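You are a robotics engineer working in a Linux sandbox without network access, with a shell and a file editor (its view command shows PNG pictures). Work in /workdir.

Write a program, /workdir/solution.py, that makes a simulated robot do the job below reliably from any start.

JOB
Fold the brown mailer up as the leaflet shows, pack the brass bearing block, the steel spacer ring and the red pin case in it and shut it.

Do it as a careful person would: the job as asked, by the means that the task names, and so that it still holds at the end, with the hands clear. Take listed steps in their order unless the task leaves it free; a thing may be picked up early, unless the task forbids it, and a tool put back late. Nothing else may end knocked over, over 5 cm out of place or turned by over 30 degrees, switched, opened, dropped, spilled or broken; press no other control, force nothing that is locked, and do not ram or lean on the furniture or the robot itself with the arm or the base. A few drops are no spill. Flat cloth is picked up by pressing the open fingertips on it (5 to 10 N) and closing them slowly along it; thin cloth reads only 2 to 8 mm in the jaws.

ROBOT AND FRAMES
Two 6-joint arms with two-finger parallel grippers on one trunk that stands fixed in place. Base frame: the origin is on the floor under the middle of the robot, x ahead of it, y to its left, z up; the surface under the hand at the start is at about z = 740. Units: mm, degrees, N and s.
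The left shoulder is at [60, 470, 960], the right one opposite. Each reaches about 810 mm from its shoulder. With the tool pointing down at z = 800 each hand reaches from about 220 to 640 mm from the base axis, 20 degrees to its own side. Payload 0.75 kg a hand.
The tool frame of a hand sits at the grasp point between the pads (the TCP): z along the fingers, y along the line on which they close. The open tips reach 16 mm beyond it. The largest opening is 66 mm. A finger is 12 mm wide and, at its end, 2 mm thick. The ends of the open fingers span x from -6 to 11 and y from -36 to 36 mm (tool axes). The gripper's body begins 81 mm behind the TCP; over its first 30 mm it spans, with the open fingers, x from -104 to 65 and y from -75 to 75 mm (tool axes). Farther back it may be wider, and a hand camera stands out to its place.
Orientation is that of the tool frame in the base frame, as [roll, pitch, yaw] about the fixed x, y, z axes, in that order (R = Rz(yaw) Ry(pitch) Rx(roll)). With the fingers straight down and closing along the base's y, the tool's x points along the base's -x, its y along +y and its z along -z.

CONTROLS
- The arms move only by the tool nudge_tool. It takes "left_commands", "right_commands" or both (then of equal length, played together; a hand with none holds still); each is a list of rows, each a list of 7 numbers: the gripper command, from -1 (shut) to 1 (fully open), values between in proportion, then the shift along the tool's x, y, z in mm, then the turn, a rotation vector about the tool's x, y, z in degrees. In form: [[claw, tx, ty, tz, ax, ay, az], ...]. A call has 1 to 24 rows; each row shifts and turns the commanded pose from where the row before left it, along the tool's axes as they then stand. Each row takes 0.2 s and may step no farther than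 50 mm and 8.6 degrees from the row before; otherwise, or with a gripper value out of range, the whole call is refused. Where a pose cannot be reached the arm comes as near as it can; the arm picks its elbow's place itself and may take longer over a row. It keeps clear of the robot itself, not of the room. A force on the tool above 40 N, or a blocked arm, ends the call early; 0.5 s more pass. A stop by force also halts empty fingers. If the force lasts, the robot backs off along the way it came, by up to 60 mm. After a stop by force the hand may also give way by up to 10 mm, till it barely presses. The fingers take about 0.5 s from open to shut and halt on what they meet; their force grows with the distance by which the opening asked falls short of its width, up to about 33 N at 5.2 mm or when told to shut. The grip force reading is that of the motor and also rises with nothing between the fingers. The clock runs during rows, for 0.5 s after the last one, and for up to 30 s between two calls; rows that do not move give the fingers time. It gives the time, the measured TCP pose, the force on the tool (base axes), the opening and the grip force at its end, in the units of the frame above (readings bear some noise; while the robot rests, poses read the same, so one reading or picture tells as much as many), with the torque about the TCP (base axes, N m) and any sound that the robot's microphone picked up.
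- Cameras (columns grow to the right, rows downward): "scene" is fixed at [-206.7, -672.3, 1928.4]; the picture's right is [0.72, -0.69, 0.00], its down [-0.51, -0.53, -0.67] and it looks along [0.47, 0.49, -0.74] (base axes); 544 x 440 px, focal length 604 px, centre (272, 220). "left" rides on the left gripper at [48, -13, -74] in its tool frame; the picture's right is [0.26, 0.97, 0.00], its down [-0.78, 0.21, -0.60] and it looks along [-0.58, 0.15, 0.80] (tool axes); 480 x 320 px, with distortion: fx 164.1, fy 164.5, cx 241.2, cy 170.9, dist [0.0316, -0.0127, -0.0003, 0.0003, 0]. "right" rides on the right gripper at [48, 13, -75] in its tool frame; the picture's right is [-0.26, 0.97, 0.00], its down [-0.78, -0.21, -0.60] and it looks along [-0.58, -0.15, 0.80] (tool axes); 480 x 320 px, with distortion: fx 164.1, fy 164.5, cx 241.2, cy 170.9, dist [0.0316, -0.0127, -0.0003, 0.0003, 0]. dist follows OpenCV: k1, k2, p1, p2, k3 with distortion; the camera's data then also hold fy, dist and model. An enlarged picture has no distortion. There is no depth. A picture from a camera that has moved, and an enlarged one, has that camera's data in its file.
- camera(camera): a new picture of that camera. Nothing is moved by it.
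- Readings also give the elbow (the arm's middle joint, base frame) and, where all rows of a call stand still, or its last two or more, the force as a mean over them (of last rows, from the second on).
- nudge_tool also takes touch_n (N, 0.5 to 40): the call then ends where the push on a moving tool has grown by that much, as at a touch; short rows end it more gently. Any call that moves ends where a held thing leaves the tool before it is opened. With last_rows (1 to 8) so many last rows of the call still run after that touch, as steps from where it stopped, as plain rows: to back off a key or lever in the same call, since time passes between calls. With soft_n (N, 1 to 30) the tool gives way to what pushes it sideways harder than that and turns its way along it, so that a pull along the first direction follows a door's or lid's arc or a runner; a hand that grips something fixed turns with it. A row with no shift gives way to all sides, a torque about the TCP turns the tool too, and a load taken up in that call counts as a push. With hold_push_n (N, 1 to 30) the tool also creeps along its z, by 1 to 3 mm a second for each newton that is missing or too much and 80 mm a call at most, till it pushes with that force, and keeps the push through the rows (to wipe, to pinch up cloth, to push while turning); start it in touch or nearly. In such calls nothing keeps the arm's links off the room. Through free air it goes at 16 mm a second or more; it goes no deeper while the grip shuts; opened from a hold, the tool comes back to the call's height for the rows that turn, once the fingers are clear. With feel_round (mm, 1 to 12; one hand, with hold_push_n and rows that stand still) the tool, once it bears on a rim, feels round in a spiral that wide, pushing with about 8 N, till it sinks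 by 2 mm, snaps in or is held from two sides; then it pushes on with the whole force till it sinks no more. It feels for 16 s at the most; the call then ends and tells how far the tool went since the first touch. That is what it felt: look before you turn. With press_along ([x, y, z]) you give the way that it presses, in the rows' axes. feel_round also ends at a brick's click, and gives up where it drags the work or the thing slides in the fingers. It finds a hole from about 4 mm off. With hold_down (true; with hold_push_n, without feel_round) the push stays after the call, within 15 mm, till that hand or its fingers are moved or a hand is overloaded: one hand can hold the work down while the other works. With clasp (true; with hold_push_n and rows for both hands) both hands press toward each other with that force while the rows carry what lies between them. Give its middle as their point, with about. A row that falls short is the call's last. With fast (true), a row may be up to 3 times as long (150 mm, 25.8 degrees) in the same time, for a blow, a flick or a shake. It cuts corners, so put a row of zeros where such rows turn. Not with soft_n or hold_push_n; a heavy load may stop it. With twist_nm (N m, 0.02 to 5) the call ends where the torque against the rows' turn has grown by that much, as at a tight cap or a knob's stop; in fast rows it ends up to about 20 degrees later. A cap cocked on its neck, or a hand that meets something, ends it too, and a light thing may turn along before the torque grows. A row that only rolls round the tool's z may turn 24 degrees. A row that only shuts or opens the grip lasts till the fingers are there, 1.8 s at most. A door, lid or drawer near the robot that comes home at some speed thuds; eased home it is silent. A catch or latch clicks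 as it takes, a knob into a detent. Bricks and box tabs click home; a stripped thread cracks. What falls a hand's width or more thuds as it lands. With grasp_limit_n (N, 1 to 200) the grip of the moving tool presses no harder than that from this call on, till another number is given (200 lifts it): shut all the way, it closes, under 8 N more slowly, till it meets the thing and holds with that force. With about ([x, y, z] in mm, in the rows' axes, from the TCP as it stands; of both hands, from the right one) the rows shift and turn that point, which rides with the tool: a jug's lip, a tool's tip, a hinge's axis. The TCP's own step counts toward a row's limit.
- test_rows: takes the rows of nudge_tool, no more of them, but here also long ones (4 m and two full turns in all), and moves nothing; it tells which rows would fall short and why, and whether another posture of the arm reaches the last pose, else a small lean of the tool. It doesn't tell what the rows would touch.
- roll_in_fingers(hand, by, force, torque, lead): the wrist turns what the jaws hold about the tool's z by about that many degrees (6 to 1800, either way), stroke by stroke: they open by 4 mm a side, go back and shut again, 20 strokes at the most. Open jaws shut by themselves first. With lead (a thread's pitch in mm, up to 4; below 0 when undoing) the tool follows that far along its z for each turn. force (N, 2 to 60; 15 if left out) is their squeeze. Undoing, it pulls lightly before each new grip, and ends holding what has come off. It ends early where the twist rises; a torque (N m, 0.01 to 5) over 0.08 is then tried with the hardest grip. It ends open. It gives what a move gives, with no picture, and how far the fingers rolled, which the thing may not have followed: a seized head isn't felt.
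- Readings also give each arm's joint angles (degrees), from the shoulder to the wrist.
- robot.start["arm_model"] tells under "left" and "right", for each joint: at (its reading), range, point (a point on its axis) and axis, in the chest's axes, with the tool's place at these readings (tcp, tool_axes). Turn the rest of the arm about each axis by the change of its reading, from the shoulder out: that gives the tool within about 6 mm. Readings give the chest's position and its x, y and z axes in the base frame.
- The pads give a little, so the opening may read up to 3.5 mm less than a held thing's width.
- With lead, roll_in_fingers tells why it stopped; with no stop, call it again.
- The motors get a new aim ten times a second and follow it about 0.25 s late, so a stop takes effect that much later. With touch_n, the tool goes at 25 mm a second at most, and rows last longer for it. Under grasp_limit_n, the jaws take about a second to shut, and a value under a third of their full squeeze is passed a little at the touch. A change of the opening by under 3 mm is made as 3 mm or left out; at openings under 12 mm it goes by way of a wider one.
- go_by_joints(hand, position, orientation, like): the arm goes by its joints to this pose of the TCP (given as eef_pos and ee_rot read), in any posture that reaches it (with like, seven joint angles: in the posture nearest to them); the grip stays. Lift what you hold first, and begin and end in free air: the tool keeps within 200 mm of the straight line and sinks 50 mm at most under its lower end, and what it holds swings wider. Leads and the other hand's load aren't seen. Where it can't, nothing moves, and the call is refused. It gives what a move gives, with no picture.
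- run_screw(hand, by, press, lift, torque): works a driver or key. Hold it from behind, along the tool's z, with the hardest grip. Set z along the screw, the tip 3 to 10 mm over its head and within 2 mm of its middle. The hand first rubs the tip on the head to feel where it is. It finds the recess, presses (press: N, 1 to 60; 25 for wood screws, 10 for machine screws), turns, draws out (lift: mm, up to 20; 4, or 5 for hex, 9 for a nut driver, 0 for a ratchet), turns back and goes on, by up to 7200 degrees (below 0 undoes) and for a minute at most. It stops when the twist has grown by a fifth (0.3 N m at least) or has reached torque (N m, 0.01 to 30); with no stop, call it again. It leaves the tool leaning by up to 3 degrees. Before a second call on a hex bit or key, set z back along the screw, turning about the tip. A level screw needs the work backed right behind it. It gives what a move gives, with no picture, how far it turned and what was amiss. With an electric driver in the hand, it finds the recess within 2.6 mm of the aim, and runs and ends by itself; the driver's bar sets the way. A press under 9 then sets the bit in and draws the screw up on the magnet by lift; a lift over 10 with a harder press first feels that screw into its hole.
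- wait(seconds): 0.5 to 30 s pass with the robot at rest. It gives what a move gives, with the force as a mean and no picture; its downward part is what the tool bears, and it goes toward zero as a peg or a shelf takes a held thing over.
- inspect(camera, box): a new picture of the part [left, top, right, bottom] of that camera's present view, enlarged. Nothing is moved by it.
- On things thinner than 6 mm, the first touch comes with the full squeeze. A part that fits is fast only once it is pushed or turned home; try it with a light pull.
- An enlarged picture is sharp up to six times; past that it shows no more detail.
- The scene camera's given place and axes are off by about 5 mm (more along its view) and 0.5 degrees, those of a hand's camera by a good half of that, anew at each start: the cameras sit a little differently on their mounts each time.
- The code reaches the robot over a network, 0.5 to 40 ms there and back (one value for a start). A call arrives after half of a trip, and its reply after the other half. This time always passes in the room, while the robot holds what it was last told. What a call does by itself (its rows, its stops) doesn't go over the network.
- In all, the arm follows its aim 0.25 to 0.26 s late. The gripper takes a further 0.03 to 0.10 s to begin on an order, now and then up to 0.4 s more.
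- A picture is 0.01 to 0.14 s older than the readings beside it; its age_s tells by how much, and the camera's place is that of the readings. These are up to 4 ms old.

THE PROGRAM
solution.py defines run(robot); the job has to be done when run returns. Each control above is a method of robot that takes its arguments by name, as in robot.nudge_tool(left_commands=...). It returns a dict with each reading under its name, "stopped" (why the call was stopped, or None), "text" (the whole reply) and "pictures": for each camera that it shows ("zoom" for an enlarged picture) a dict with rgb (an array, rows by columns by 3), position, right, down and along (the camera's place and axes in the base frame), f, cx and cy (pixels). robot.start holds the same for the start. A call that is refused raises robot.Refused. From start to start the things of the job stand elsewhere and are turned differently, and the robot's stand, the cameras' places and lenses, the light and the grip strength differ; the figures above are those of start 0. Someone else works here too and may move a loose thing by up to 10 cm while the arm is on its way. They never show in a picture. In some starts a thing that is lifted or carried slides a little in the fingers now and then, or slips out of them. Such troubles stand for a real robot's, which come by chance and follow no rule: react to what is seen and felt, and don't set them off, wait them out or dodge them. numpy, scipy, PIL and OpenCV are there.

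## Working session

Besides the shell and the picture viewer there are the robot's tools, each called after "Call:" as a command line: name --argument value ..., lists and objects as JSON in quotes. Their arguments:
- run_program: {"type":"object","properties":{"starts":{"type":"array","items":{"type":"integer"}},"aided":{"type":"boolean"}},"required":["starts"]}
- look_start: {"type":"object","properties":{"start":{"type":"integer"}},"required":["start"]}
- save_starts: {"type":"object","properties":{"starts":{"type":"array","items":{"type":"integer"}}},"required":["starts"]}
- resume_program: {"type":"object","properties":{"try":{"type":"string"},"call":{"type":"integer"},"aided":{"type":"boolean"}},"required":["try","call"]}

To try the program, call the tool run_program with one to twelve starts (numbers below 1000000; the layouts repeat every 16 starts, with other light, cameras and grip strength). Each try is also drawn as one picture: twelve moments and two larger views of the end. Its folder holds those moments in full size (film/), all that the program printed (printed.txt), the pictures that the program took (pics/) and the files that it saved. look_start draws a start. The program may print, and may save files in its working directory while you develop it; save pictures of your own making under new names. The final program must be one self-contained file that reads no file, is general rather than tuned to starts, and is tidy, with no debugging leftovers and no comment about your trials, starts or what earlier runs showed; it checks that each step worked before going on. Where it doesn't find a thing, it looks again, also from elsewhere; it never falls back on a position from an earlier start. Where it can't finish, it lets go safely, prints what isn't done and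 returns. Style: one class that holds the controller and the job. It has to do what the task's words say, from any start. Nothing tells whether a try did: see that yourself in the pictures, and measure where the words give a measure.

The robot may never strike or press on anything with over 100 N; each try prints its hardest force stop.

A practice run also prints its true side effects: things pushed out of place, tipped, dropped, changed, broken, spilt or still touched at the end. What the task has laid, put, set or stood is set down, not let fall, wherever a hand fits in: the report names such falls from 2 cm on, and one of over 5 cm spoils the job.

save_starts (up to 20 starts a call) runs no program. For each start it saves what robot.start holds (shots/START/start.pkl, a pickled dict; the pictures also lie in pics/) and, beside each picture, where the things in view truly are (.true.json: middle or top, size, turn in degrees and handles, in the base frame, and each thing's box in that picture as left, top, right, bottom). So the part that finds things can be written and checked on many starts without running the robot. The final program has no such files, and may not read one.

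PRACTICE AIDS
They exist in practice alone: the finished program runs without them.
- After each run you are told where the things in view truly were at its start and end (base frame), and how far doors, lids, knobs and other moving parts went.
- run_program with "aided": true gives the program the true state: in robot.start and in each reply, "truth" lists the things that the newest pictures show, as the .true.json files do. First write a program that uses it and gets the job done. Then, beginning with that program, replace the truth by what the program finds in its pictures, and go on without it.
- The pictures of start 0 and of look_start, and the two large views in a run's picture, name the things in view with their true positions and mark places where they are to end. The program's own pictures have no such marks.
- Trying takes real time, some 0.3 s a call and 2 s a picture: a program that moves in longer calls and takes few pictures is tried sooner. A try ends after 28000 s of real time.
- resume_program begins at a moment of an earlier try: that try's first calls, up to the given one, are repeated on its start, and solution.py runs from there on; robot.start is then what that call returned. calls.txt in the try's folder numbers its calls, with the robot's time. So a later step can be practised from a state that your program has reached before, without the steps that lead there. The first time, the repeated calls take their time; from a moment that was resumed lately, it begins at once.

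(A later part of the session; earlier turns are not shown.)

```bash
cd /workdir && ls && ls src dev runs && wc -l src/*.py
```

```text
an1.py
an2.pkl
an2.py
an3.py
an4.py
an5.py
an6.py
an7.py
an8.py
build.py
cmd92.py
dev
geo.py
ik.py
kin.py
last.sh
pics
rect.py
rs.py
runs
sheet.py
shots
sim.py
solution.py
src
start0
t.py
t1.py
t_cal.py
dev:
base.py
e1.py
e2.py
x1.py
x2.py
x3.py
x4.py

runs:
002_start0
003_start3
004_start3
005_start14
006_start14
007_start14
008_start14
009_start14
010_start14
011_start14
011_start21
011_start43
012_start0
012_start2
012_start3
013_start2
014_start2
015_start0
016_start0
017_start0
018_start0
019_start0
020_start0
021_start0
022_start0
023_start0

src:
a_head.py
b_arm.py
c_see.py
d_job.py
wrap.py
  149 src/a_head.py
  158 src/b_arm.py
  229 src/c_see.py
  205 src/d_job.py
   71 src/wrap.py
  812 total
```

```bash
cd /workdir && cat src/a_head.py src/b_arm.py
```

```text
"""Fold a roll-end mailer, pack three parts in it and shut it, with two soft arms."""
import cv2
import numpy as np
from scipy.ndimage import map_coordinates
from scipy.optimize import least_squares
from scipy.spatial.transform import Rotation

TABLE = 740.0
CARD = 2.9
HANDS = ("left", "right")
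SIDE = {"left": 1, "right": -1}
OTHER = {"left": "right", "right": "left"}
X, Y, Z = np.eye(3)

# Arm. Poses are those of the middle of the shut fingertips, which lies at TIP in the tool frame.
TIP = np.array([2.5, 0.0, 16.0])
JOINTS = [0, 1, 3, 4, 5, 6]
STIFFNESS = np.array([60, 200, 220, 30, 50, 10])  # N m per radian
SAG = np.array([0, 0.16, 0.21, 0.58, 0.41, 0.3]) / 100  # degrees per mm of the hand's lever
ELBOW_SAG = 0.19 / 100
FRICTION = np.array([0.29, 0.37, 0.25, 0.25, 0.2, 0.38])  # degrees
LOAD_FRICTION = np.array([0, 0.37, 0.51, 0.17, 0, 0])  # share of the sag
# Outline (x, |y|) of the open fingertips for the finger far from and near to the hand's camera.
FINGER_ENDS = ([(-9.0, 37.7), (-2.7, 33.3), (7.6, 33.3), (5.7, 41.5)],
               [(-9.0, 35.5), (-2.5, 33.2), (7.8, 33.7), (5.0, 41.5)])


def make_panels():
    """The blank in the mailer's frame (x to the lid, y to the left): parent, hinge point, axis, outline."""
    def strip(x0, x1, y0, y1):
        return [(x0, y0), (x1, y0), (x1, y1), (x0, y1)]

    ear = [(69.5, 105), (69.5, 164), (73, 167.3), (122, 167.3), (135, 142), (137, 105)]
    wing = [(142, 97.3), (144, 112), (152, 127), (168, 144), (196, 161), (240, 161), (262, 97.3)]
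    tuck = [(268.8, 92.5), (318, 92.5), (331, 87), (336, 74)]
    panels = {"floor": (None, None, None, strip(-66.5, 66.5, -108.3, 108.3)),
              "front": ("floor", -66.5 * X, Y, strip(-139.8, -66.5, -105.5, 105.5)),
              "back": ("floor", 66.5 * X, -Y, strip(66.5, 139.8, -105.5, 105.5)),
              "lid": ("back", 139.8 * X, -Y, strip(139.8, 268.8, -97.5, 97.5)),
              "tuck": ("lid", 268.8 * X, -Y, tuck + [(x, -y) for x, y in tuck[::-1]])}
    for hand, s in SIDE.items():
        for name, parent, hinge, outline in (
                ("front ear", "front", 104.8, [(-x, y) for x, y in ear]),
                ("back ear", "back", 104.8, ear),
                ("wing", "lid", 97.3, wing),
                ("outer", "floor", 108.3, strip(-68, 68, 108.3, 181.3)),
                ("top", hand + " outer", 181.3, strip(-64, 64, 181.3, 188.1)),
                ("inner", hand + " top", 188.1, [(-64, 188.1), (64, 188.1), (61, 260), (-61, 260)])):
            panels[f"{hand} {name}"] = (parent, s * hinge * Y, s * X, [(x, s * y) for x, y in outline])
    return panels


PANELS = make_panels()
HINGES = list(PANELS)[1:]


def sin(degrees):
    return np.sin(np.radians(degrees))


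def cos(degrees):
    return np.cos(np.radians(degrees))


def unit(v):
    return np.asarray(v, float) / np.linalg.norm(v, axis=-1, keepdims=True)


def way(azimuth, elevation, side=1):
    """A direction, with the azimuth counted from x toward one side."""
    return np.array([cos(elevation) * cos(azimuth), side * cos(elevation) * sin(azimuth), sin(elevation)])


def frame(rotation=np.eye(3), origin=(0, 0, 0)):
    pose = np.eye(4)
    pose[:3, :3], pose[:3, 3] = rotation, origin
    return pose


def rotation(vector):
    """Matrix of a rotation vector in degrees."""
    return cv2.Rodrigues(np.radians(np.asarray(vector, float)))[0]


def rotation_vector(matrix):
    return Rotation.from_matrix(matrix[:3, :3]).as_rotvec(degrees=True)


def turn(axis, degrees, point=np.zeros(3)):
    """The motion that turns about an axis through a point."""
    matrix = rotation(np.multiply(axis, degrees))
    return frame(matrix, point - matrix @ point)


def nudge(six):
    return frame(rotation(six[3:]), six[:3])


def carry(pose, points):
    return np.asarray(points, float) @ pose[:3, :3].T + pose[:3, 3]


def blend(a, b, share):
    return frame(a[:3, :3] @ rotation(share * rotation_vector(a[:3, :3].T @ b[:3, :3])),
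                 a[:3, 3] + share * (b[:3, 3] - a[:3, 3]))


def along_outline(corners, spacing, closed=True):
    """Points spread along a polygon in the plane z = 0, and its direction at each."""
    corners = np.c_[np.array(corners, float), np.zeros(len(corners))]
    points, ways = [], []
    for a, b in list(zip(corners, np.roll(corners, -1, 0)))[:None if closed else -1]:
        count = max(1, round(np.linalg.norm(b - a) / spacing))
        points += [a + (b - a) * k / count for k in range(count)]
        ways += [unit(b - a)] * count
    return np.array(points), np.array(ways)


class Trouble(Exception):
    """A step did not work."""


class Packer:
    def __init__(self, robot):
        self.robot = robot
        self.now = robot.start
        chest = frame(np.array(self.now["chest axes"]).T, self.now["chest position"])
        self.arm = {}
        for hand in HANDS:
            model = self.now["arm_model"][hand]
            tool = frame(Rotation.from_matrix(np.array(model["tool_axes"]).T).as_matrix(), model["tcp"])
            self.arm[hand] = {"zero": np.array(model["at"])[JOINTS], "range": np.array(model["range"])[JOINTS],
                              "points": carry(chest, np.array(model["point"])[JOINTS]), "tool": chest @ tool,
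                              "axes": unit(np.array(model["axis"])[JOINTS]) @ chest[:3, :3].T}
        self.offset = {hand: np.zeros(6) for hand in HANDS}  # true less read joint angles
        self.tip = {hand: TIP.copy() for hand in HANDS}
        self.mount = {camera: np.zeros(6) for camera in HANDS + ("scene",)}  # errors of the cameras' places
        self.overview = robot.start["pictures"]["scene"]
        self.cast = {}  # the table's hue in each camera
        self.grip = {hand: self.now[hand + "_grip_width"] for hand in HANDS}
        self.goal, self.aim, self.sent, self.play, self.trim, self.push, self.strain = ({} for _ in range(7))
        for hand in HANDS:
            self.accept(hand)
        self.shape = dict.fromkeys(["x", "y", "yaw"] + HINGES, 0.0)
        rims = [along_outline(panel[3], 6) for panel in PANELS.values()]
        self.rim = np.vstack([points for points, _ in rims])
        self.rim_way = np.vstack([ways for _, ways in rims])
        self.rim_panel = np.concatenate([np.full(len(points), k) for k, (points, _) in enumerate(rims)])

    # ------------------------------------------------------------------ arms

    def chain(self, hand, angles):
        """The tool's frame and the joints' axes and points at these joint angles."""
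        arm, pose, axes, points = self.arm[hand], np.eye(4), [], []
        for axis, point, angle in zip(arm["axes"], arm["points"], angles - arm["zero"]):
            axes.append(pose[:3, :3] @ axis)
            points.append(carry(pose, point))
            pose = pose @ turn(axis, angle, point)
        return pose @ arm["tool"], np.array(axes), np.array(points)

    def solve(self, hand, pose, angles):
        """True joint angles near the given ones that put the fingertips at a pose, and the miss in mm."""
        for _ in range(40):
            tool, axes, points = self.chain(hand, angles)
            tip = carry(tool, self.tip[hand])
            miss = np.r_[pose[:3, 3] - tip, 3 * rotation_vector(pose[:3, :3] @ tool[:3, :3].T)]
            if np.linalg.norm(miss) < 0.05:
                break
            slopes = np.r_[np.radians(np.cross(axes, tip - points)).T, 3 * axes.T]
            step = np.linalg.solve(slopes.T @ slopes + 0.01 * np.eye(6), slopes.T @ miss)
            angles = np.clip(angles + step * min(1, 15 / np.abs(step).max()), *self.arm[hand]["range"].T)
        return angles, np.linalg.norm(miss)

    def read_angles(self, hand):
        return np.array(self.now[hand + "_joint angles"])[JOINTS]

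    def where(self, hand):
        """The fingertips' measured pose."""
        return self.chain(hand, self.read_angles(hand) + self.offset[hand])[0] @ frame(origin=self.tip[hand])

    def accept(self, hand):
        """Take the pose where the hand has come to rest as its command."""
        self.goal[hand] = self.read_angles(hand) + self.offset[hand]
        self.aim[hand] = self.where(hand)
        self.sent[hand] = self.chain(hand, self.read_angles(hand))[0]
        self.play[hand], self.trim[hand], self.strain[hand] = np.zeros((3, 6))
        self.push[hand] = np.zeros(3)

    def command(self, hand, angles, push=np.zeros(3)):
        """Joint angles to ask for, so that the soft arm reaches these and exerts a force there."""
        tool, axes, points = self.chain(hand, angles)
        strain = np.degrees(np.cross(axes, carry(tool, self.tip[hand]) - points) @ push / 1000 / STIFFNESS)
        step = angles + strain - self.goal[hand] - self.strain[hand]
        self.goal[hand], self.strain[hand], self.push[hand] = angles, strain, push
        self.play[hand] = np.clip(self.play[hand] + step / 0.25, -1, 1)
        self.trim[hand] *= np.exp(-np.abs(step) / 12)
        sag = SAG * (axes * np.cross(Z, carry(tool, -110 * Z) - points)).sum(1)
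        sag[1] += ELBOW_SAG * axes[1] @ np.cross(Z, points[2] - points[1])
        drag = (FRICTION + LOAD_FRICTION * np.abs(sag)) * self.play[hand]
        return angles + strain - self.offset[hand] - sag + drag + self.trim[hand]

    def call(self, control, **arguments):
        reply = getattr(self.robot, control)(**arguments)
        if "left_eef_pos" in reply:
            self.now = reply
        return reply

    def swing(self, hand, pose):
        """Go through free air by the joints, to the posture with the least twisted wrist."""
        heading = np.degrees(np.arctan2(abs(pose[1, 3] - self.arm[hand]["points"][0, 1]), pose[0, 3]))
        found = [self.solve(hand, pose, np.array([heading, 20, 100, twist, 55, roll]))
                 for twist in (0, 70) for roll in (-100, 0, 100)]
        found = [angles for angles, miss in found if miss < 1]
        if not found:
            raise Trouble(f"the {hand} arm does not reach {pose[:3, 3].round()}")
        angles = min(found, key=lambda q: abs(q[3]) + 0.3 * abs(q[5]) + 500 * (q[4] < 0))
        asked = self.command(hand, angles)
        self.aim[hand], self.sent[hand] = pose, self.chain(hand, asked)[0]
        reply = self.call("go_by_joints", hand=hand, position=self.sent[hand][:3, 3].tolist(),
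                          orientation=Rotation.from_matrix(self.sent[hand][:3, :3]).as_euler("xyz", True).tolist(),
                          like=np.insert(asked, 2, 0).tolist())
        if reply["stopped"]:
            self.accept(hand)
            raise Trouble(f"the {hand} arm was stopped: {reply['stopped']}")

    def move(self, paths, grips=None, pushes=None, mm=32, degrees=6.5, rest=0, **options):
        """Lead the fingertips straight through poses, given by hand, at so many mm and degrees a row.

        grips gives openings in mm by hand, pushes the force at each pose (mailer's axes, else none),
        and rest a number of still rows at the end.
        """
        self.grip.update(grips or {})
        paths = {hand: self.aim[hand] for hand in grips or {}} | paths
        paths = {hand: np.reshape(path, (-1, 4, 4)) for hand, path in paths.items()}
        legs = max(map(len, paths.values()))
        forces = {hand: np.broadcast_to((pushes or {}).get(hand, 0), (legs, 3)) @ self.box[:3, :3].T for hand in paths}
        steps = [{hand: (self.aim[hand], self.push[hand]) for hand in paths}]
        for leg in range(legs):
            ends = {hand: (*steps[-1][hand], path[min(leg, len(path) - 1)], forces[hand][leg]) for hand, path in paths.items()}
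            count = 1 + int(max(max(np.linalg.norm((b - a)[:3, 3]) / mm, np.linalg.norm(g - f) / 4,
                                    np.linalg.norm(rotation_vector(a[:3, :3].T @ b[:3, :3])) / degrees)
                                for a, f, b, g in ends.values()) - 1e-6)
            steps += [{hand: (blend(a, b, share), f + share * (g - f)) for hand, (a, f, b, g) in ends.items()}
                      for share in np.linspace(0, 1, count + 1)[1:]]
        rows = {hand: [] for hand in paths}
        for step in steps[1:] + steps[-1:] * rest:
            targets = {}
            for hand, (self.aim[hand], push) in step.items():
                angles, miss = self.solve(hand, self.aim[hand], self.goal[hand])
                self.note_miss(hand, miss)
                targets[hand] = self.chain(hand, self.command(hand, angles, push))[0]
            shifts = [np.linalg.inv(self.sent[hand]) @ targets[hand] for hand in step]
            parts = 1 + int(max(max(np.linalg.norm(s[:3, 3]) / 49, np.linalg.norm(rotation_vector(s)) / 8.5) for s in shifts))
            for hand, target in targets.items():
                for part in range(parts, 0, -1):
                    pose = blend(self.sent[hand], target, 1 / part)
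                    shift = np.linalg.inv(self.sent[hand]) @ pose
                    self.sent[hand] = pose
                    claw = float(np.clip(self.grip[hand] / 33 - 1, -1, 1))
                    rows[hand].append([claw, *shift[:3, 3].tolist(), *rotation_vector(shift).tolist()])
        for first in range(0, len(rows[hand]), 24):
            reply = self.call("nudge_tool", **{h + "_commands": rows[h][first:first + 24] for h in rows}, **options)
            stop = reply["stopped"] or next((reply[key] for key in reply if "out of reach" in key), None)
            if stop:
                for hand in rows:
                    self.accept(hand)
                raise Trouble(f"a move was stopped: {stop}")

    def note_miss(self, hand, miss):
        pass

    def settle(self, *hands, within=1.0):
        """In free air, work off what the hands still lag behind their aims."""
        for _ in range(3):
            late = [h for h in hands if np.linalg.norm((self.where(h) - self.aim[h])[:3, 3]) > within]
            if not late:
                return
            for hand in late:
                lag = self.goal[hand] - self.offset[hand] - self.read_angles(hand)
                lag[np.abs(lag) < 0.07] = 0
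                self.trim[hand] += np.where(lag * self.play[hand] > 0, np.clip(lag, -1.5, 1.5), 0.4 * lag)
                self.play[hand] = np.where(lag != 0, np.sign(lag), self.play[hand])
            self.move({hand: self.aim[hand] for hand in late})

    def shifted(self, hand, way):
        """The hand's aim, shifted along the mailer's axes."""
        return frame(origin=self.box[:3, :3] @ np.asarray(way, float)) @ self.aim[hand]

    def pose(self, point, back, x=None, y=None, at=(0, 0, 0), within=None):
        """A fingertip pose in the mailer's frame, or within another.

        back runs from the fingertips to the wrist, x or y is near that axis of the tool,
        and at is the place on the hand (tool axes) that comes to lie at the point.
        """
        z = -unit(back)
        y = unit(np.cross(z, x) if y is None else np.cross(np.cross(z, y), z))
        matrix = np.c_[np.cross(y, z), y, z]
        return (self.box if within is None else within) @ frame(matrix, point - matrix @ np.asarray(at, float))

    @property
    def box(self):
        return self.base_of(self.shape)

    @staticmethod
    def base_of(shape):
        return frame(rotation(shape["yaw"] * Z), (shape["x"], shape["y"], TABLE))
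```

```bash
cd /workdir && cat src/d_job.py src/wrap.py dev/x3.py
```

```text
    # ------------------------------------------------------- basic handlings

    def standby(self, hand):
        """The pose, beside and above the mailer, from which a hand's camera looks at it."""
        s = SIDE[hand]
        place = (np.clip(self.shape["x"] + 20, 330, 450), self.shape["y"] + 280 * s, TABLE + 200)
        return self.pose(place, (0, 0.5 * s, 0.87), x=s * Y, within=np.eye(4))

    def retire(self, *hands):
        self.move({hand: self.standby(hand) for hand in hands}, dict.fromkeys(hands, 66))

    def look(self, **spreads):
        """Stand back and measure the mailer's place and the named hinges."""
        self.retire(*HANDS)
        views = [self.view("scene", carry(self.box, (60, 0, 30)))] + [self.view(hand) for hand in HANDS]
        return self.fit_mailer(views, **spreads)

    def glance(self, *hands, **spreads):
        """Measure the mailer from where the hands are."""
        return self.fit_mailer([self.view("scene", carry(self.box, (60, 0, 30)))] + [self.view(hand) for hand in hands], **spreads)

    def survey(self):
        """Find the flat blank, and use it to gauge the arms and the cameras."""
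        for hand, s in SIDE.items():
            self.swing(hand, self.pose((320, 480 * s, 1020), Z, x=-X, within=np.eye(4)))
        found = self.search_blank(self.view("scene"))
        if not found:
            raise Trouble("the blank is not to be seen")
        self.shape.update(found)
        views = [self.view("scene", carry(self.box, (80, 0, 0)), 310)]
        self.fit_mailer(views)
        centre = frame(origin=(max(self.shape["x"], 290), self.shape["y"], TABLE))
        for point, back, x in (((70, 210, 170), (0, 0.15, 1), -X), ((160, 150, 120), (0.4, 0.7, 0.65), -X),
                               ((30, 210, 110), (0, 1, 0.8), -X), ((90, 170, 130), (0, 0.55, 0.85), Y),
                               ((70, 150, 140), (-0.4, 0.2, 0.9), (1, 1, 0))):
            self.move({hand: self.pose(np.multiply(point, (1, s, 1)), np.multiply(back, (1, s, 1)),
                                       x=np.multiply(x, (1, s, 1)), within=centre) for hand, s in SIDE.items()}, rest=1)
            views += [self.view(hand) for hand in HANDS]
        self.calibrate(views)

    def resting(self, hand, pose, height):
        """A pose shifted up or down till the fingertips' lowest corner is at a height over the table."""
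        half = self.grip[hand] / 2 + 1.5
        lowest = carry(pose, [(x, y, 0) for x in (-5, 5) for y in (-half, half)])[:, 2].min()
        return frame(origin=(TABLE + height - lowest) * Z) @ pose

    def hold(self, hand, x, y, slope=60, press=12, above=70, camera=-X):
        """Press the mailer down with the shut fingertips, from the hand's own side."""
        self.grip[hand] = 0
        pose = self.pose((x, y, 0), way(90, slope, SIDE[hand]), x=camera)
        self.move({hand: [self.resting(hand, pose, CARD + height) for height in (above, 8)]})
        self.move({hand: self.resting(hand, pose, CARD - 0.5)}, mm=5)
        self.move({hand: frame(self.aim[hand][:3, :3], self.where(hand)[:3, 3])}, pushes={hand: -press * Z})

    def hold_inside(self, hand, y):
        """Press the floor down from above, between walls that stand."""
        self.move({hand: self.pose((-8, SIDE[hand] * 150, 130), way(90, 80, SIDE[hand]), x=SIDE[hand] * Y)}, {hand: 0})
        self.hold(hand, -6, y, slope=88, above=100, camera=SIDE[hand] * Y)

    def pry(self, hand, hinge, outward, radius, angle, force, x):
        """Break the crease of a flap that lies flat: press a pad on its edge and lift it by friction."""
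        def at(reach, angle, height=0):
            return self.lower_tip(hinge + reach * radial(angle) + height * Z, outward * cos(78) + Z * sin(78), x)

        def radial(angle):
            return outward * cos(angle) + Z * sin(angle)

        self.move({hand: [at(radius + 16, 0, 60), at(radius + 13, 0, 7)]}, {hand: 66})
        self.settle(hand, within=2)
        self.move({hand: [at(radius + 13, 0, -1), at(radius - 2, 0, -1), at(radius - 2, 0)]},
                  pushes={hand: [-3 * Z, -2 * Z - 4 * outward, -Z - force * outward]}, mm=3.5)
        self.show('edge', hand)
        angles = np.linspace(0, angle, 6)[1:]
        self.move({hand: [at(radius - 2, a) for a in angles]}, pushes={hand: [1.5 * Z - force * radial(a) for a in angles]}, mm=4)
        self.show('pried', hand)
        self.move({hand: [at(radius, angle), at(radius + 20, angle - 4)]})

    def lower_tip(self, point, back, x):
        """The pose with the lower of the open fingers' tips at a point."""
        pose = self.pose(point, back, x=x)
        return pose @ frame(origin=34 * np.sign(pose[2, 1]) * Y)

    def let_go(self, *hands, height=60):
        self.move({hand: [self.aim[hand], self.shifted(hand, height * Z)] for hand in hands})

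    def slide(self, x, y, yaw):
        """Slide the flat blank to a place, caged by shut fingertips in the notches between back ears and wings."""
        def poses(along, across, height):
            return {hand: self.resting(hand, self.pose((along, s * across, 0), (0.05, 0.3 * s, 1), x=s * Y), height)
                    for hand, s in SIDE.items()}

        self.grip = dict.fromkeys(HANDS, 0)
        self.move({hand: [poses(148, 138, height)[hand] for height in (60, 8)] for hand in HANDS})
        self.settle(*HANDS, within=1.5)
        self.move(poses(148, 138, -1), mm=4)
        self.move(poses(142.5, 113, -1), mm=5)
        self.show('in', *HANDS)
        start = dict(self.shape)
        for share in np.linspace(0, 1, 5)[1:]:
            self.shape.update(x=start["x"] + min(1, 2 * share) * (x - start["x"]), y=start["y"] + share * (y - start["y"]),
                              yaw=start["yaw"] + share * (yaw - start["yaw"]))
            self.move(poses(142.5, 113, -1), mm=10, degrees=3)
        self.move({hand: [poses(145, 125, 4)[hand], poses(146, 132, 60)[hand]] for hand in HANDS})

    # ------------------------------------------------------------------- job

    def raise_back(self):
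        """Lift the back wall by the left wing, till the lid stays up far enough to get behind it."""
        def on_arc(angle, y, tilt):
            arc = turn(-Y, angle, 66.5 * X)
            return self.box @ arc @ np.linalg.inv(self.box) @ self.lower_tip((222, y, -1), way(90, tilt), -X)

        self.hold("right", 215, -5)
        self.pry("left", np.array([218, 97.3, 0]), Y, 63.7, 33, 7.5, -X)
        self.let_go("right", height=30)
        self.hold("right", -18, -60, slope=48, above=30)
        self.move({"left": self.lower_tip((220, 185, 40), way(90, 38), -X)})
        self.glance("left", **{"left wing": 8})
        self.move({"left": [self.lower_tip((220, y, z), way(90, 38), -X) for y, z in ((172, 6), (155, 4.5), (124, 4.5))]}, mm=8)
        self.show('scoop', *HANDS)
        self.move({"left": [on_arc(8, 120, 34), on_arc(16, 105, 25), on_arc(28, 90, 15)]}, mm=12)
        self.show('28', *HANDS)
        self.move({"left": [on_arc(angle, 80, tilt) for angle, tilt in ((40, 8), (55, 0), (72, -3))]})
        self.show('72', *HANDS)
        self.snap(250)
        self.move({"left": [on_arc(50, 85, 0), on_arc(28, 100, 8), on_arc(22, 190, 12)]})
        self.show('rest', *HANDS)

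    def press_back(self):
        """Bend the back wall right over the floor and keep it there, so that it stays nearly upright."""
        def on_arc(angle, radius, y, azimuth, elevation):
            point = carry(turn(-Y, angle, 66.5 * X + Z), (66.5 + radius, y, -3))
            return self.pose(point, way(azimuth, elevation), x=-X)

        self.let_go("right", height=25)
        self.hold("right", -12, -170, slope=42, press=5, above=25)
        self.move({"left": [on_arc(12, 160, 200, 90, 30), on_arc(14, 160, 140, 90, 26)]}, {"left": 0})
        self.show('under', *HANDS)
        self.move({"left": [on_arc(28, 150, 115, 85, 16), on_arc(42, 140, 95, 75, 10), on_arc(60, 125, 80, 50, 10), on_arc(80, 115, 60, 35, 20)]})
        self.show('80', *HANDS)
        self.move({"left": [on_arc(100, 105, 50, 40, 32), on_arc(120, 100, 45, 55, 48), on_arc(135, 100, 45, 70, 55), on_arc(149, 100, 45, 80, 60)]})
        self.show('145', *HANDS)
        self.snap(250)
        self.call("wait", seconds=7)
        self.move({"left": [on_arc(120, 100, 45, 55, 48), on_arc(100, 105, 50, 40, 32), on_arc(80, 115, 60, 35, 20), on_arc(60, 125, 80, 50, 10),
                            on_arc(58, 130, 220, 70, 15)]})
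        self.let_go("right")
        self.shape["back"] = 80

    def push_away(self, x):
        """Push the mailer by the foot of its back wall till its middle is at x."""
        def poses(along, height):
            return {hand: self.pose((along, 75 * s, height), way(125, 55, s), x=way(55, 0, s)) for hand, s in SIDE.items()}

        self.move({hand: [poses(30, 90)[hand], poses(40, 12)[hand]] for hand in HANDS}, dict.fromkeys(HANDS, 0))
        self.move(poses(60, 10), mm=10)
        start = dict(self.shape)
        for share in (0.4, 1):
            self.shape.update(x=start["x"] + share * (x - start["x"]), y=start["y"] * (1 - share), yaw=0)
            self.move(poses(61, 10), mm=14)
        self.show('pushed', *HANDS)
        self.move({hand: [poses(45, 14)[hand], poses(25, 100)[hand]] for hand in HANDS})

    def raise_front(self):
        """Lift the front wall by its edge and bend it right over the floor, so that it stays nearly upright."""
        def on_arc(angle, radius, slope):
            point = carry(turn(Y, angle, -66.5 * X + Z), (-66.5 - radius, 35, -2))
            return self.lower_tip(point, way(180, slope), Y)

        def sweep(*steps):
            self.move({"left": [on_arc(*step) for step in steps]}, mm=9,
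                      pushes={"left": [(sin(step[0]), 0, cos(step[0])) * np.array(1.5) for step in steps]})

        self.hold("right", 5, -55, slope=70, camera=-Y)
        self.pry("left", np.array([-66.5, 35, 0]), -X, 73.3, 36, 10, Y)
        self.move({"left": self.lower_tip((-148, 35, 30), way(180, 47), Y)})
        self.glance("left", front=8)
        self.move({"left": [self.lower_tip((x, 35, 4.5), way(180, 47), Y) for x in (-146, -122)]}, mm=8)
        self.show('scoop', *HANDS)
        sweep((25, 54, 47), (50, 54, 50), (80, 54, 55), (110, 54, 58))
        self.show('110', *HANDS)
        self.let_go("right", height=100)
        sweep((125, 54, 60), (138, 54, 62), (148, 54, 62))
        self.show('148', *HANDS)
        self.snap(200)
        self.call("wait", seconds=7)
        self.move({"left": [on_arc(120, 54, 60), on_arc(90, 54, 55), on_arc(62, 58, 55), on_arc(55, 110, 65)]}, mm=16)
        self.shape["front"] = 80

    def fold_ear(self, hand, end):
        """Bend an ear right round into the box and keep it there, so that it stays nearly square."""
        s, e = SIDE[hand], {"front": -1, "back": 1}[end]
        wall = turn(-e * Y, self.shape[end], 66.5 * e * X + Z)

        def on_arc(angle, radius, azimuth, height=20):
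            point = carry(wall @ turn(s * X, angle, 104.8 * s * Y), (e * (66.5 + height), s * (104.8 + radius), -5))
            back = way(azimuth, 45, s) * (e, 1, 1)
            return self.pose(point, back, x=-X)

        self.move({hand: [frame(origin=70 * Z) @ on_arc(-20, 80, 65), on_arc(-20, 48, 65)]}, {hand: 0})
        self.move({hand: [on_arc(angle, 44, azimuth) for angle, azimuth in ((10, 65), (40, 70), (70, 80), (100, 90), (125, 100), (152, 105))]}, mm=12)
        self.show(end + ' ear', hand)
        self.call("wait", seconds=5)
        self.move({hand: [on_arc(120, 44, 100), on_arc(85, 44, 90), on_arc(55, 60, 90), frame(origin=60 * Z) @ on_arc(40, 100, 90)]})
        self.shape[f"{hand} {end} ear"] = 78

import pickle, sys, traceback
np.set_printoptions(precision=1,suppress=True,linewidth=250)
_LOG=open('log.txt','w') if not REPLICA else sys.stdout
def print(*a):
    _LOG.write(' '.join(str(x) for x in a)+'\n'); _LOG.flush()
TRUE={'front wall':'front','back wall':'back','lid':'lid','tuck flap':'tuck'}
SHORT={'front':'F','back':'B','lid':'lid','tuck':'tk'}
for _s in HANDS:
    for _n,_m,_k in (('outer wall','outer','O'),('wall top','top','T'),('inner wall','inner','I'),('front ear','front ear','fe'),('back ear','back ear','be'),('lid wing','wing','w')):
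        TRUE[_s+' '+_n]=_s+' '+_m; SHORT[_s+' '+_m]=_s[0]+_k
class Dev(Packer):
    VERB=1
    def __init__(s,robot):
        key=(round(robot.start.get('time',-1),1),)+tuple(np.round(robot.start.get('left_eef_pos',[0])))
        s.marks={}; s.views=[]
        if STATES:
            k=min(STATES,key=lambda k:np.abs(np.array(k[1:])-key[1:]).sum()+abs(k[0]-key[0])); s.__dict__.update(pickle.loads(STATES[k])); s.robot=robot; s.now=robot.start
            s.overview['rgb']=np.zeros(s.overview['rgb'],np.uint8)
            if 'push' not in s.__dict__: s.push={h:np.zeros(3) for h in HANDS}; s.strain={h:np.zeros(6) for h in HANDS}
        else:
            s.n=0; s.true={}; s.things={}; s.tch={}; s.tilt=0; s.miss=0; s.stage='start'; super().__init__(robot); s.note(robot.start)
    def note(s,r):
        for k,v in r.get('touched',{}).items(): s.tch[k]=max(v,s.tch.get(k,0))
        for t in r.get('truth') or []:
            n=t['name']
            if n=='brown mailer': s.true.update(x=t['centre'][0],y=t['centre'][1],yaw=(t['yaw']+90+180)%360-180); s.tilt=t['tilt']; s.lift=t['centre'][2]-741.4
            elif n.startswith('brown mailer ') and 'now' in t: s.true[TRUE[n[13:]]]=t['now']
            elif 'centre' in t: s.things[n]=t
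        if r.get('stopped'): print('STOPPED',r['stopped'][:150])
        if s.VERB>2 and 'left_eef_pos' in r: print('TEXT',{k:v for k,v in r.items() if not k.startswith(('left_','right_','truth','pictures','chest','text'))},r['text'][:r['text'].find('left_eef_pos')][:600])
        for k in r:
            if not k.startswith(('left_','right_','truth','pictures','chest','text','time','stopped','touched','arm_model','taken')) and 'times;' not in k and 'joints allow' not in k: print('   NOTE',s.n,k,str(r[k])[:150])
    def note_miss(s,hand,miss): s.miss=max(s.miss,miss)
    def call(s,c,**a):
        r=super().call(c,**a); s.n+=1; s.note(r); return r
    def mark(s,name):
        s.call('wait',seconds=.5); s.stage=name
        if REPLICA: print('MARK',name,s.n); return
        d={k:v for k,v in s.__dict__.items() if k not in ('robot','marks','now','views')}; d['overview']=dict(d['overview'],rgb=d['overview']['rgb'].shape)
        s.marks[name]=(s.n,(round(s.now['time'],1),)+tuple(float(v) for v in np.round(s.now['left_eef_pos'])),pickle.dumps(d)); pickle.dump(s.marks,open('marks.pkl','wb')); print('MARK',name,s.n,'t',s.now['time'])
    def fmt(s,d): return ' '.join(f'{SHORT[k]}{d[k]:.0f}' for k in HINGES if abs(d.get(k,0))>1.5)
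    def show(s,tag,*hands):
        o=f'{s.n:3d} {tag:9s}'; B=np.linalg.inv(s.box)
        for h in hands:
            p=carry(B,s.where(h)[:3,3]); o+=f" {h[0]}{p.round().astype(int)} e{p-carry(B,s.aim[h][:3,3])} f{np.round(B[:3,:3]@s.now[h+'_contact_force']).astype(int)}".replace('  ',' ').replace('[ ','[')
            if s.VERB>1 or REPLICA: o+=f" q{s.read_angles(h).round().astype(int)}".replace('  ',' ').replace('  ',' ').replace('[ ','[')
        if 'x' in s.true:
            c=carry(B,[s.true['x'],s.true['y'],0]); o+=f" box({c[0]:.0f},{c[1]:.0f},{s.true['yaw']-s.shape['yaw']:.0f})"+(f' tilt{s.tilt:.0f}' if s.tilt>1.5 else '')+' '+s.fmt(s.true)
        if s.miss>1: o+=f' MISS{s.miss:.0f}'
        if s.tch: o+='\n        '+' '.join(f"{k[0][0]}{k[0][k[0].find('_'):]}>{k[1]}:{v:.1f}" for k,v in s.tch.items())
        s.tch={}; s.miss=0; print(o)
    def snap(s,half=200,at=(0,0,40)):
        if not REPLICA: s.view('scene',carry(s.box,at),half)
    def peek(s,*cams):
        if not REPLICA:
            for c in cams: s.call('camera',camera=c)
    def fit_mailer(s,views,**k):
        d=super().fit_mailer(views,**k)
        print(f'{s.n:3d} fit',' '.join(f"{SHORT.get(n,n)} {s.shape[n]:.0f}({s.shape[n]-s.true.get(n,np.nan):+.0f}~{d[n]:.0f})" for n in d)); return d
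    if REPLICA:
        def survey(s): s.shape.update(s.true); s.retire(*HANDS)
        def glance(s,*a,**k): s.shape.update(s.true); return {n:.1 for n in s.shape}
        def look(s,*a,**k):
            s.retire(*HANDS); s.shape.update(s.true); return {n:.1 for n in s.shape}
def run(robot):
    b=Dev(robot)
    try: experiment(b)
    except Exception: print(traceback.format_exc()[-900:])
    print('time',b.now['time'])
    return b if REPLICA else None
def experiment(b):
    if REPLICA: b.survey()
    b.peek('scene'); b.raise_back(); b.press_back(); b.show('done',*HANDS); b.look(back=8,lid=5); b.mark('B')
    b.push_away(455); b.look(back=4); b.mark('C'); b.raise_front(); b.look(front=8,back=4); b.mark('D')
    for h in HANDS:
        b.hold_inside(OTHER[h],-60*SIDE[h]); b.glance(h)
        for e in ('back','front'): b.fold_ear(h,e); b.show('done')
        b.let_go(OTHER[h],height=110); b.look(front=5,back=5,**{h+' front ear':10,h+' back ear':10})
    b.mark('E')
```

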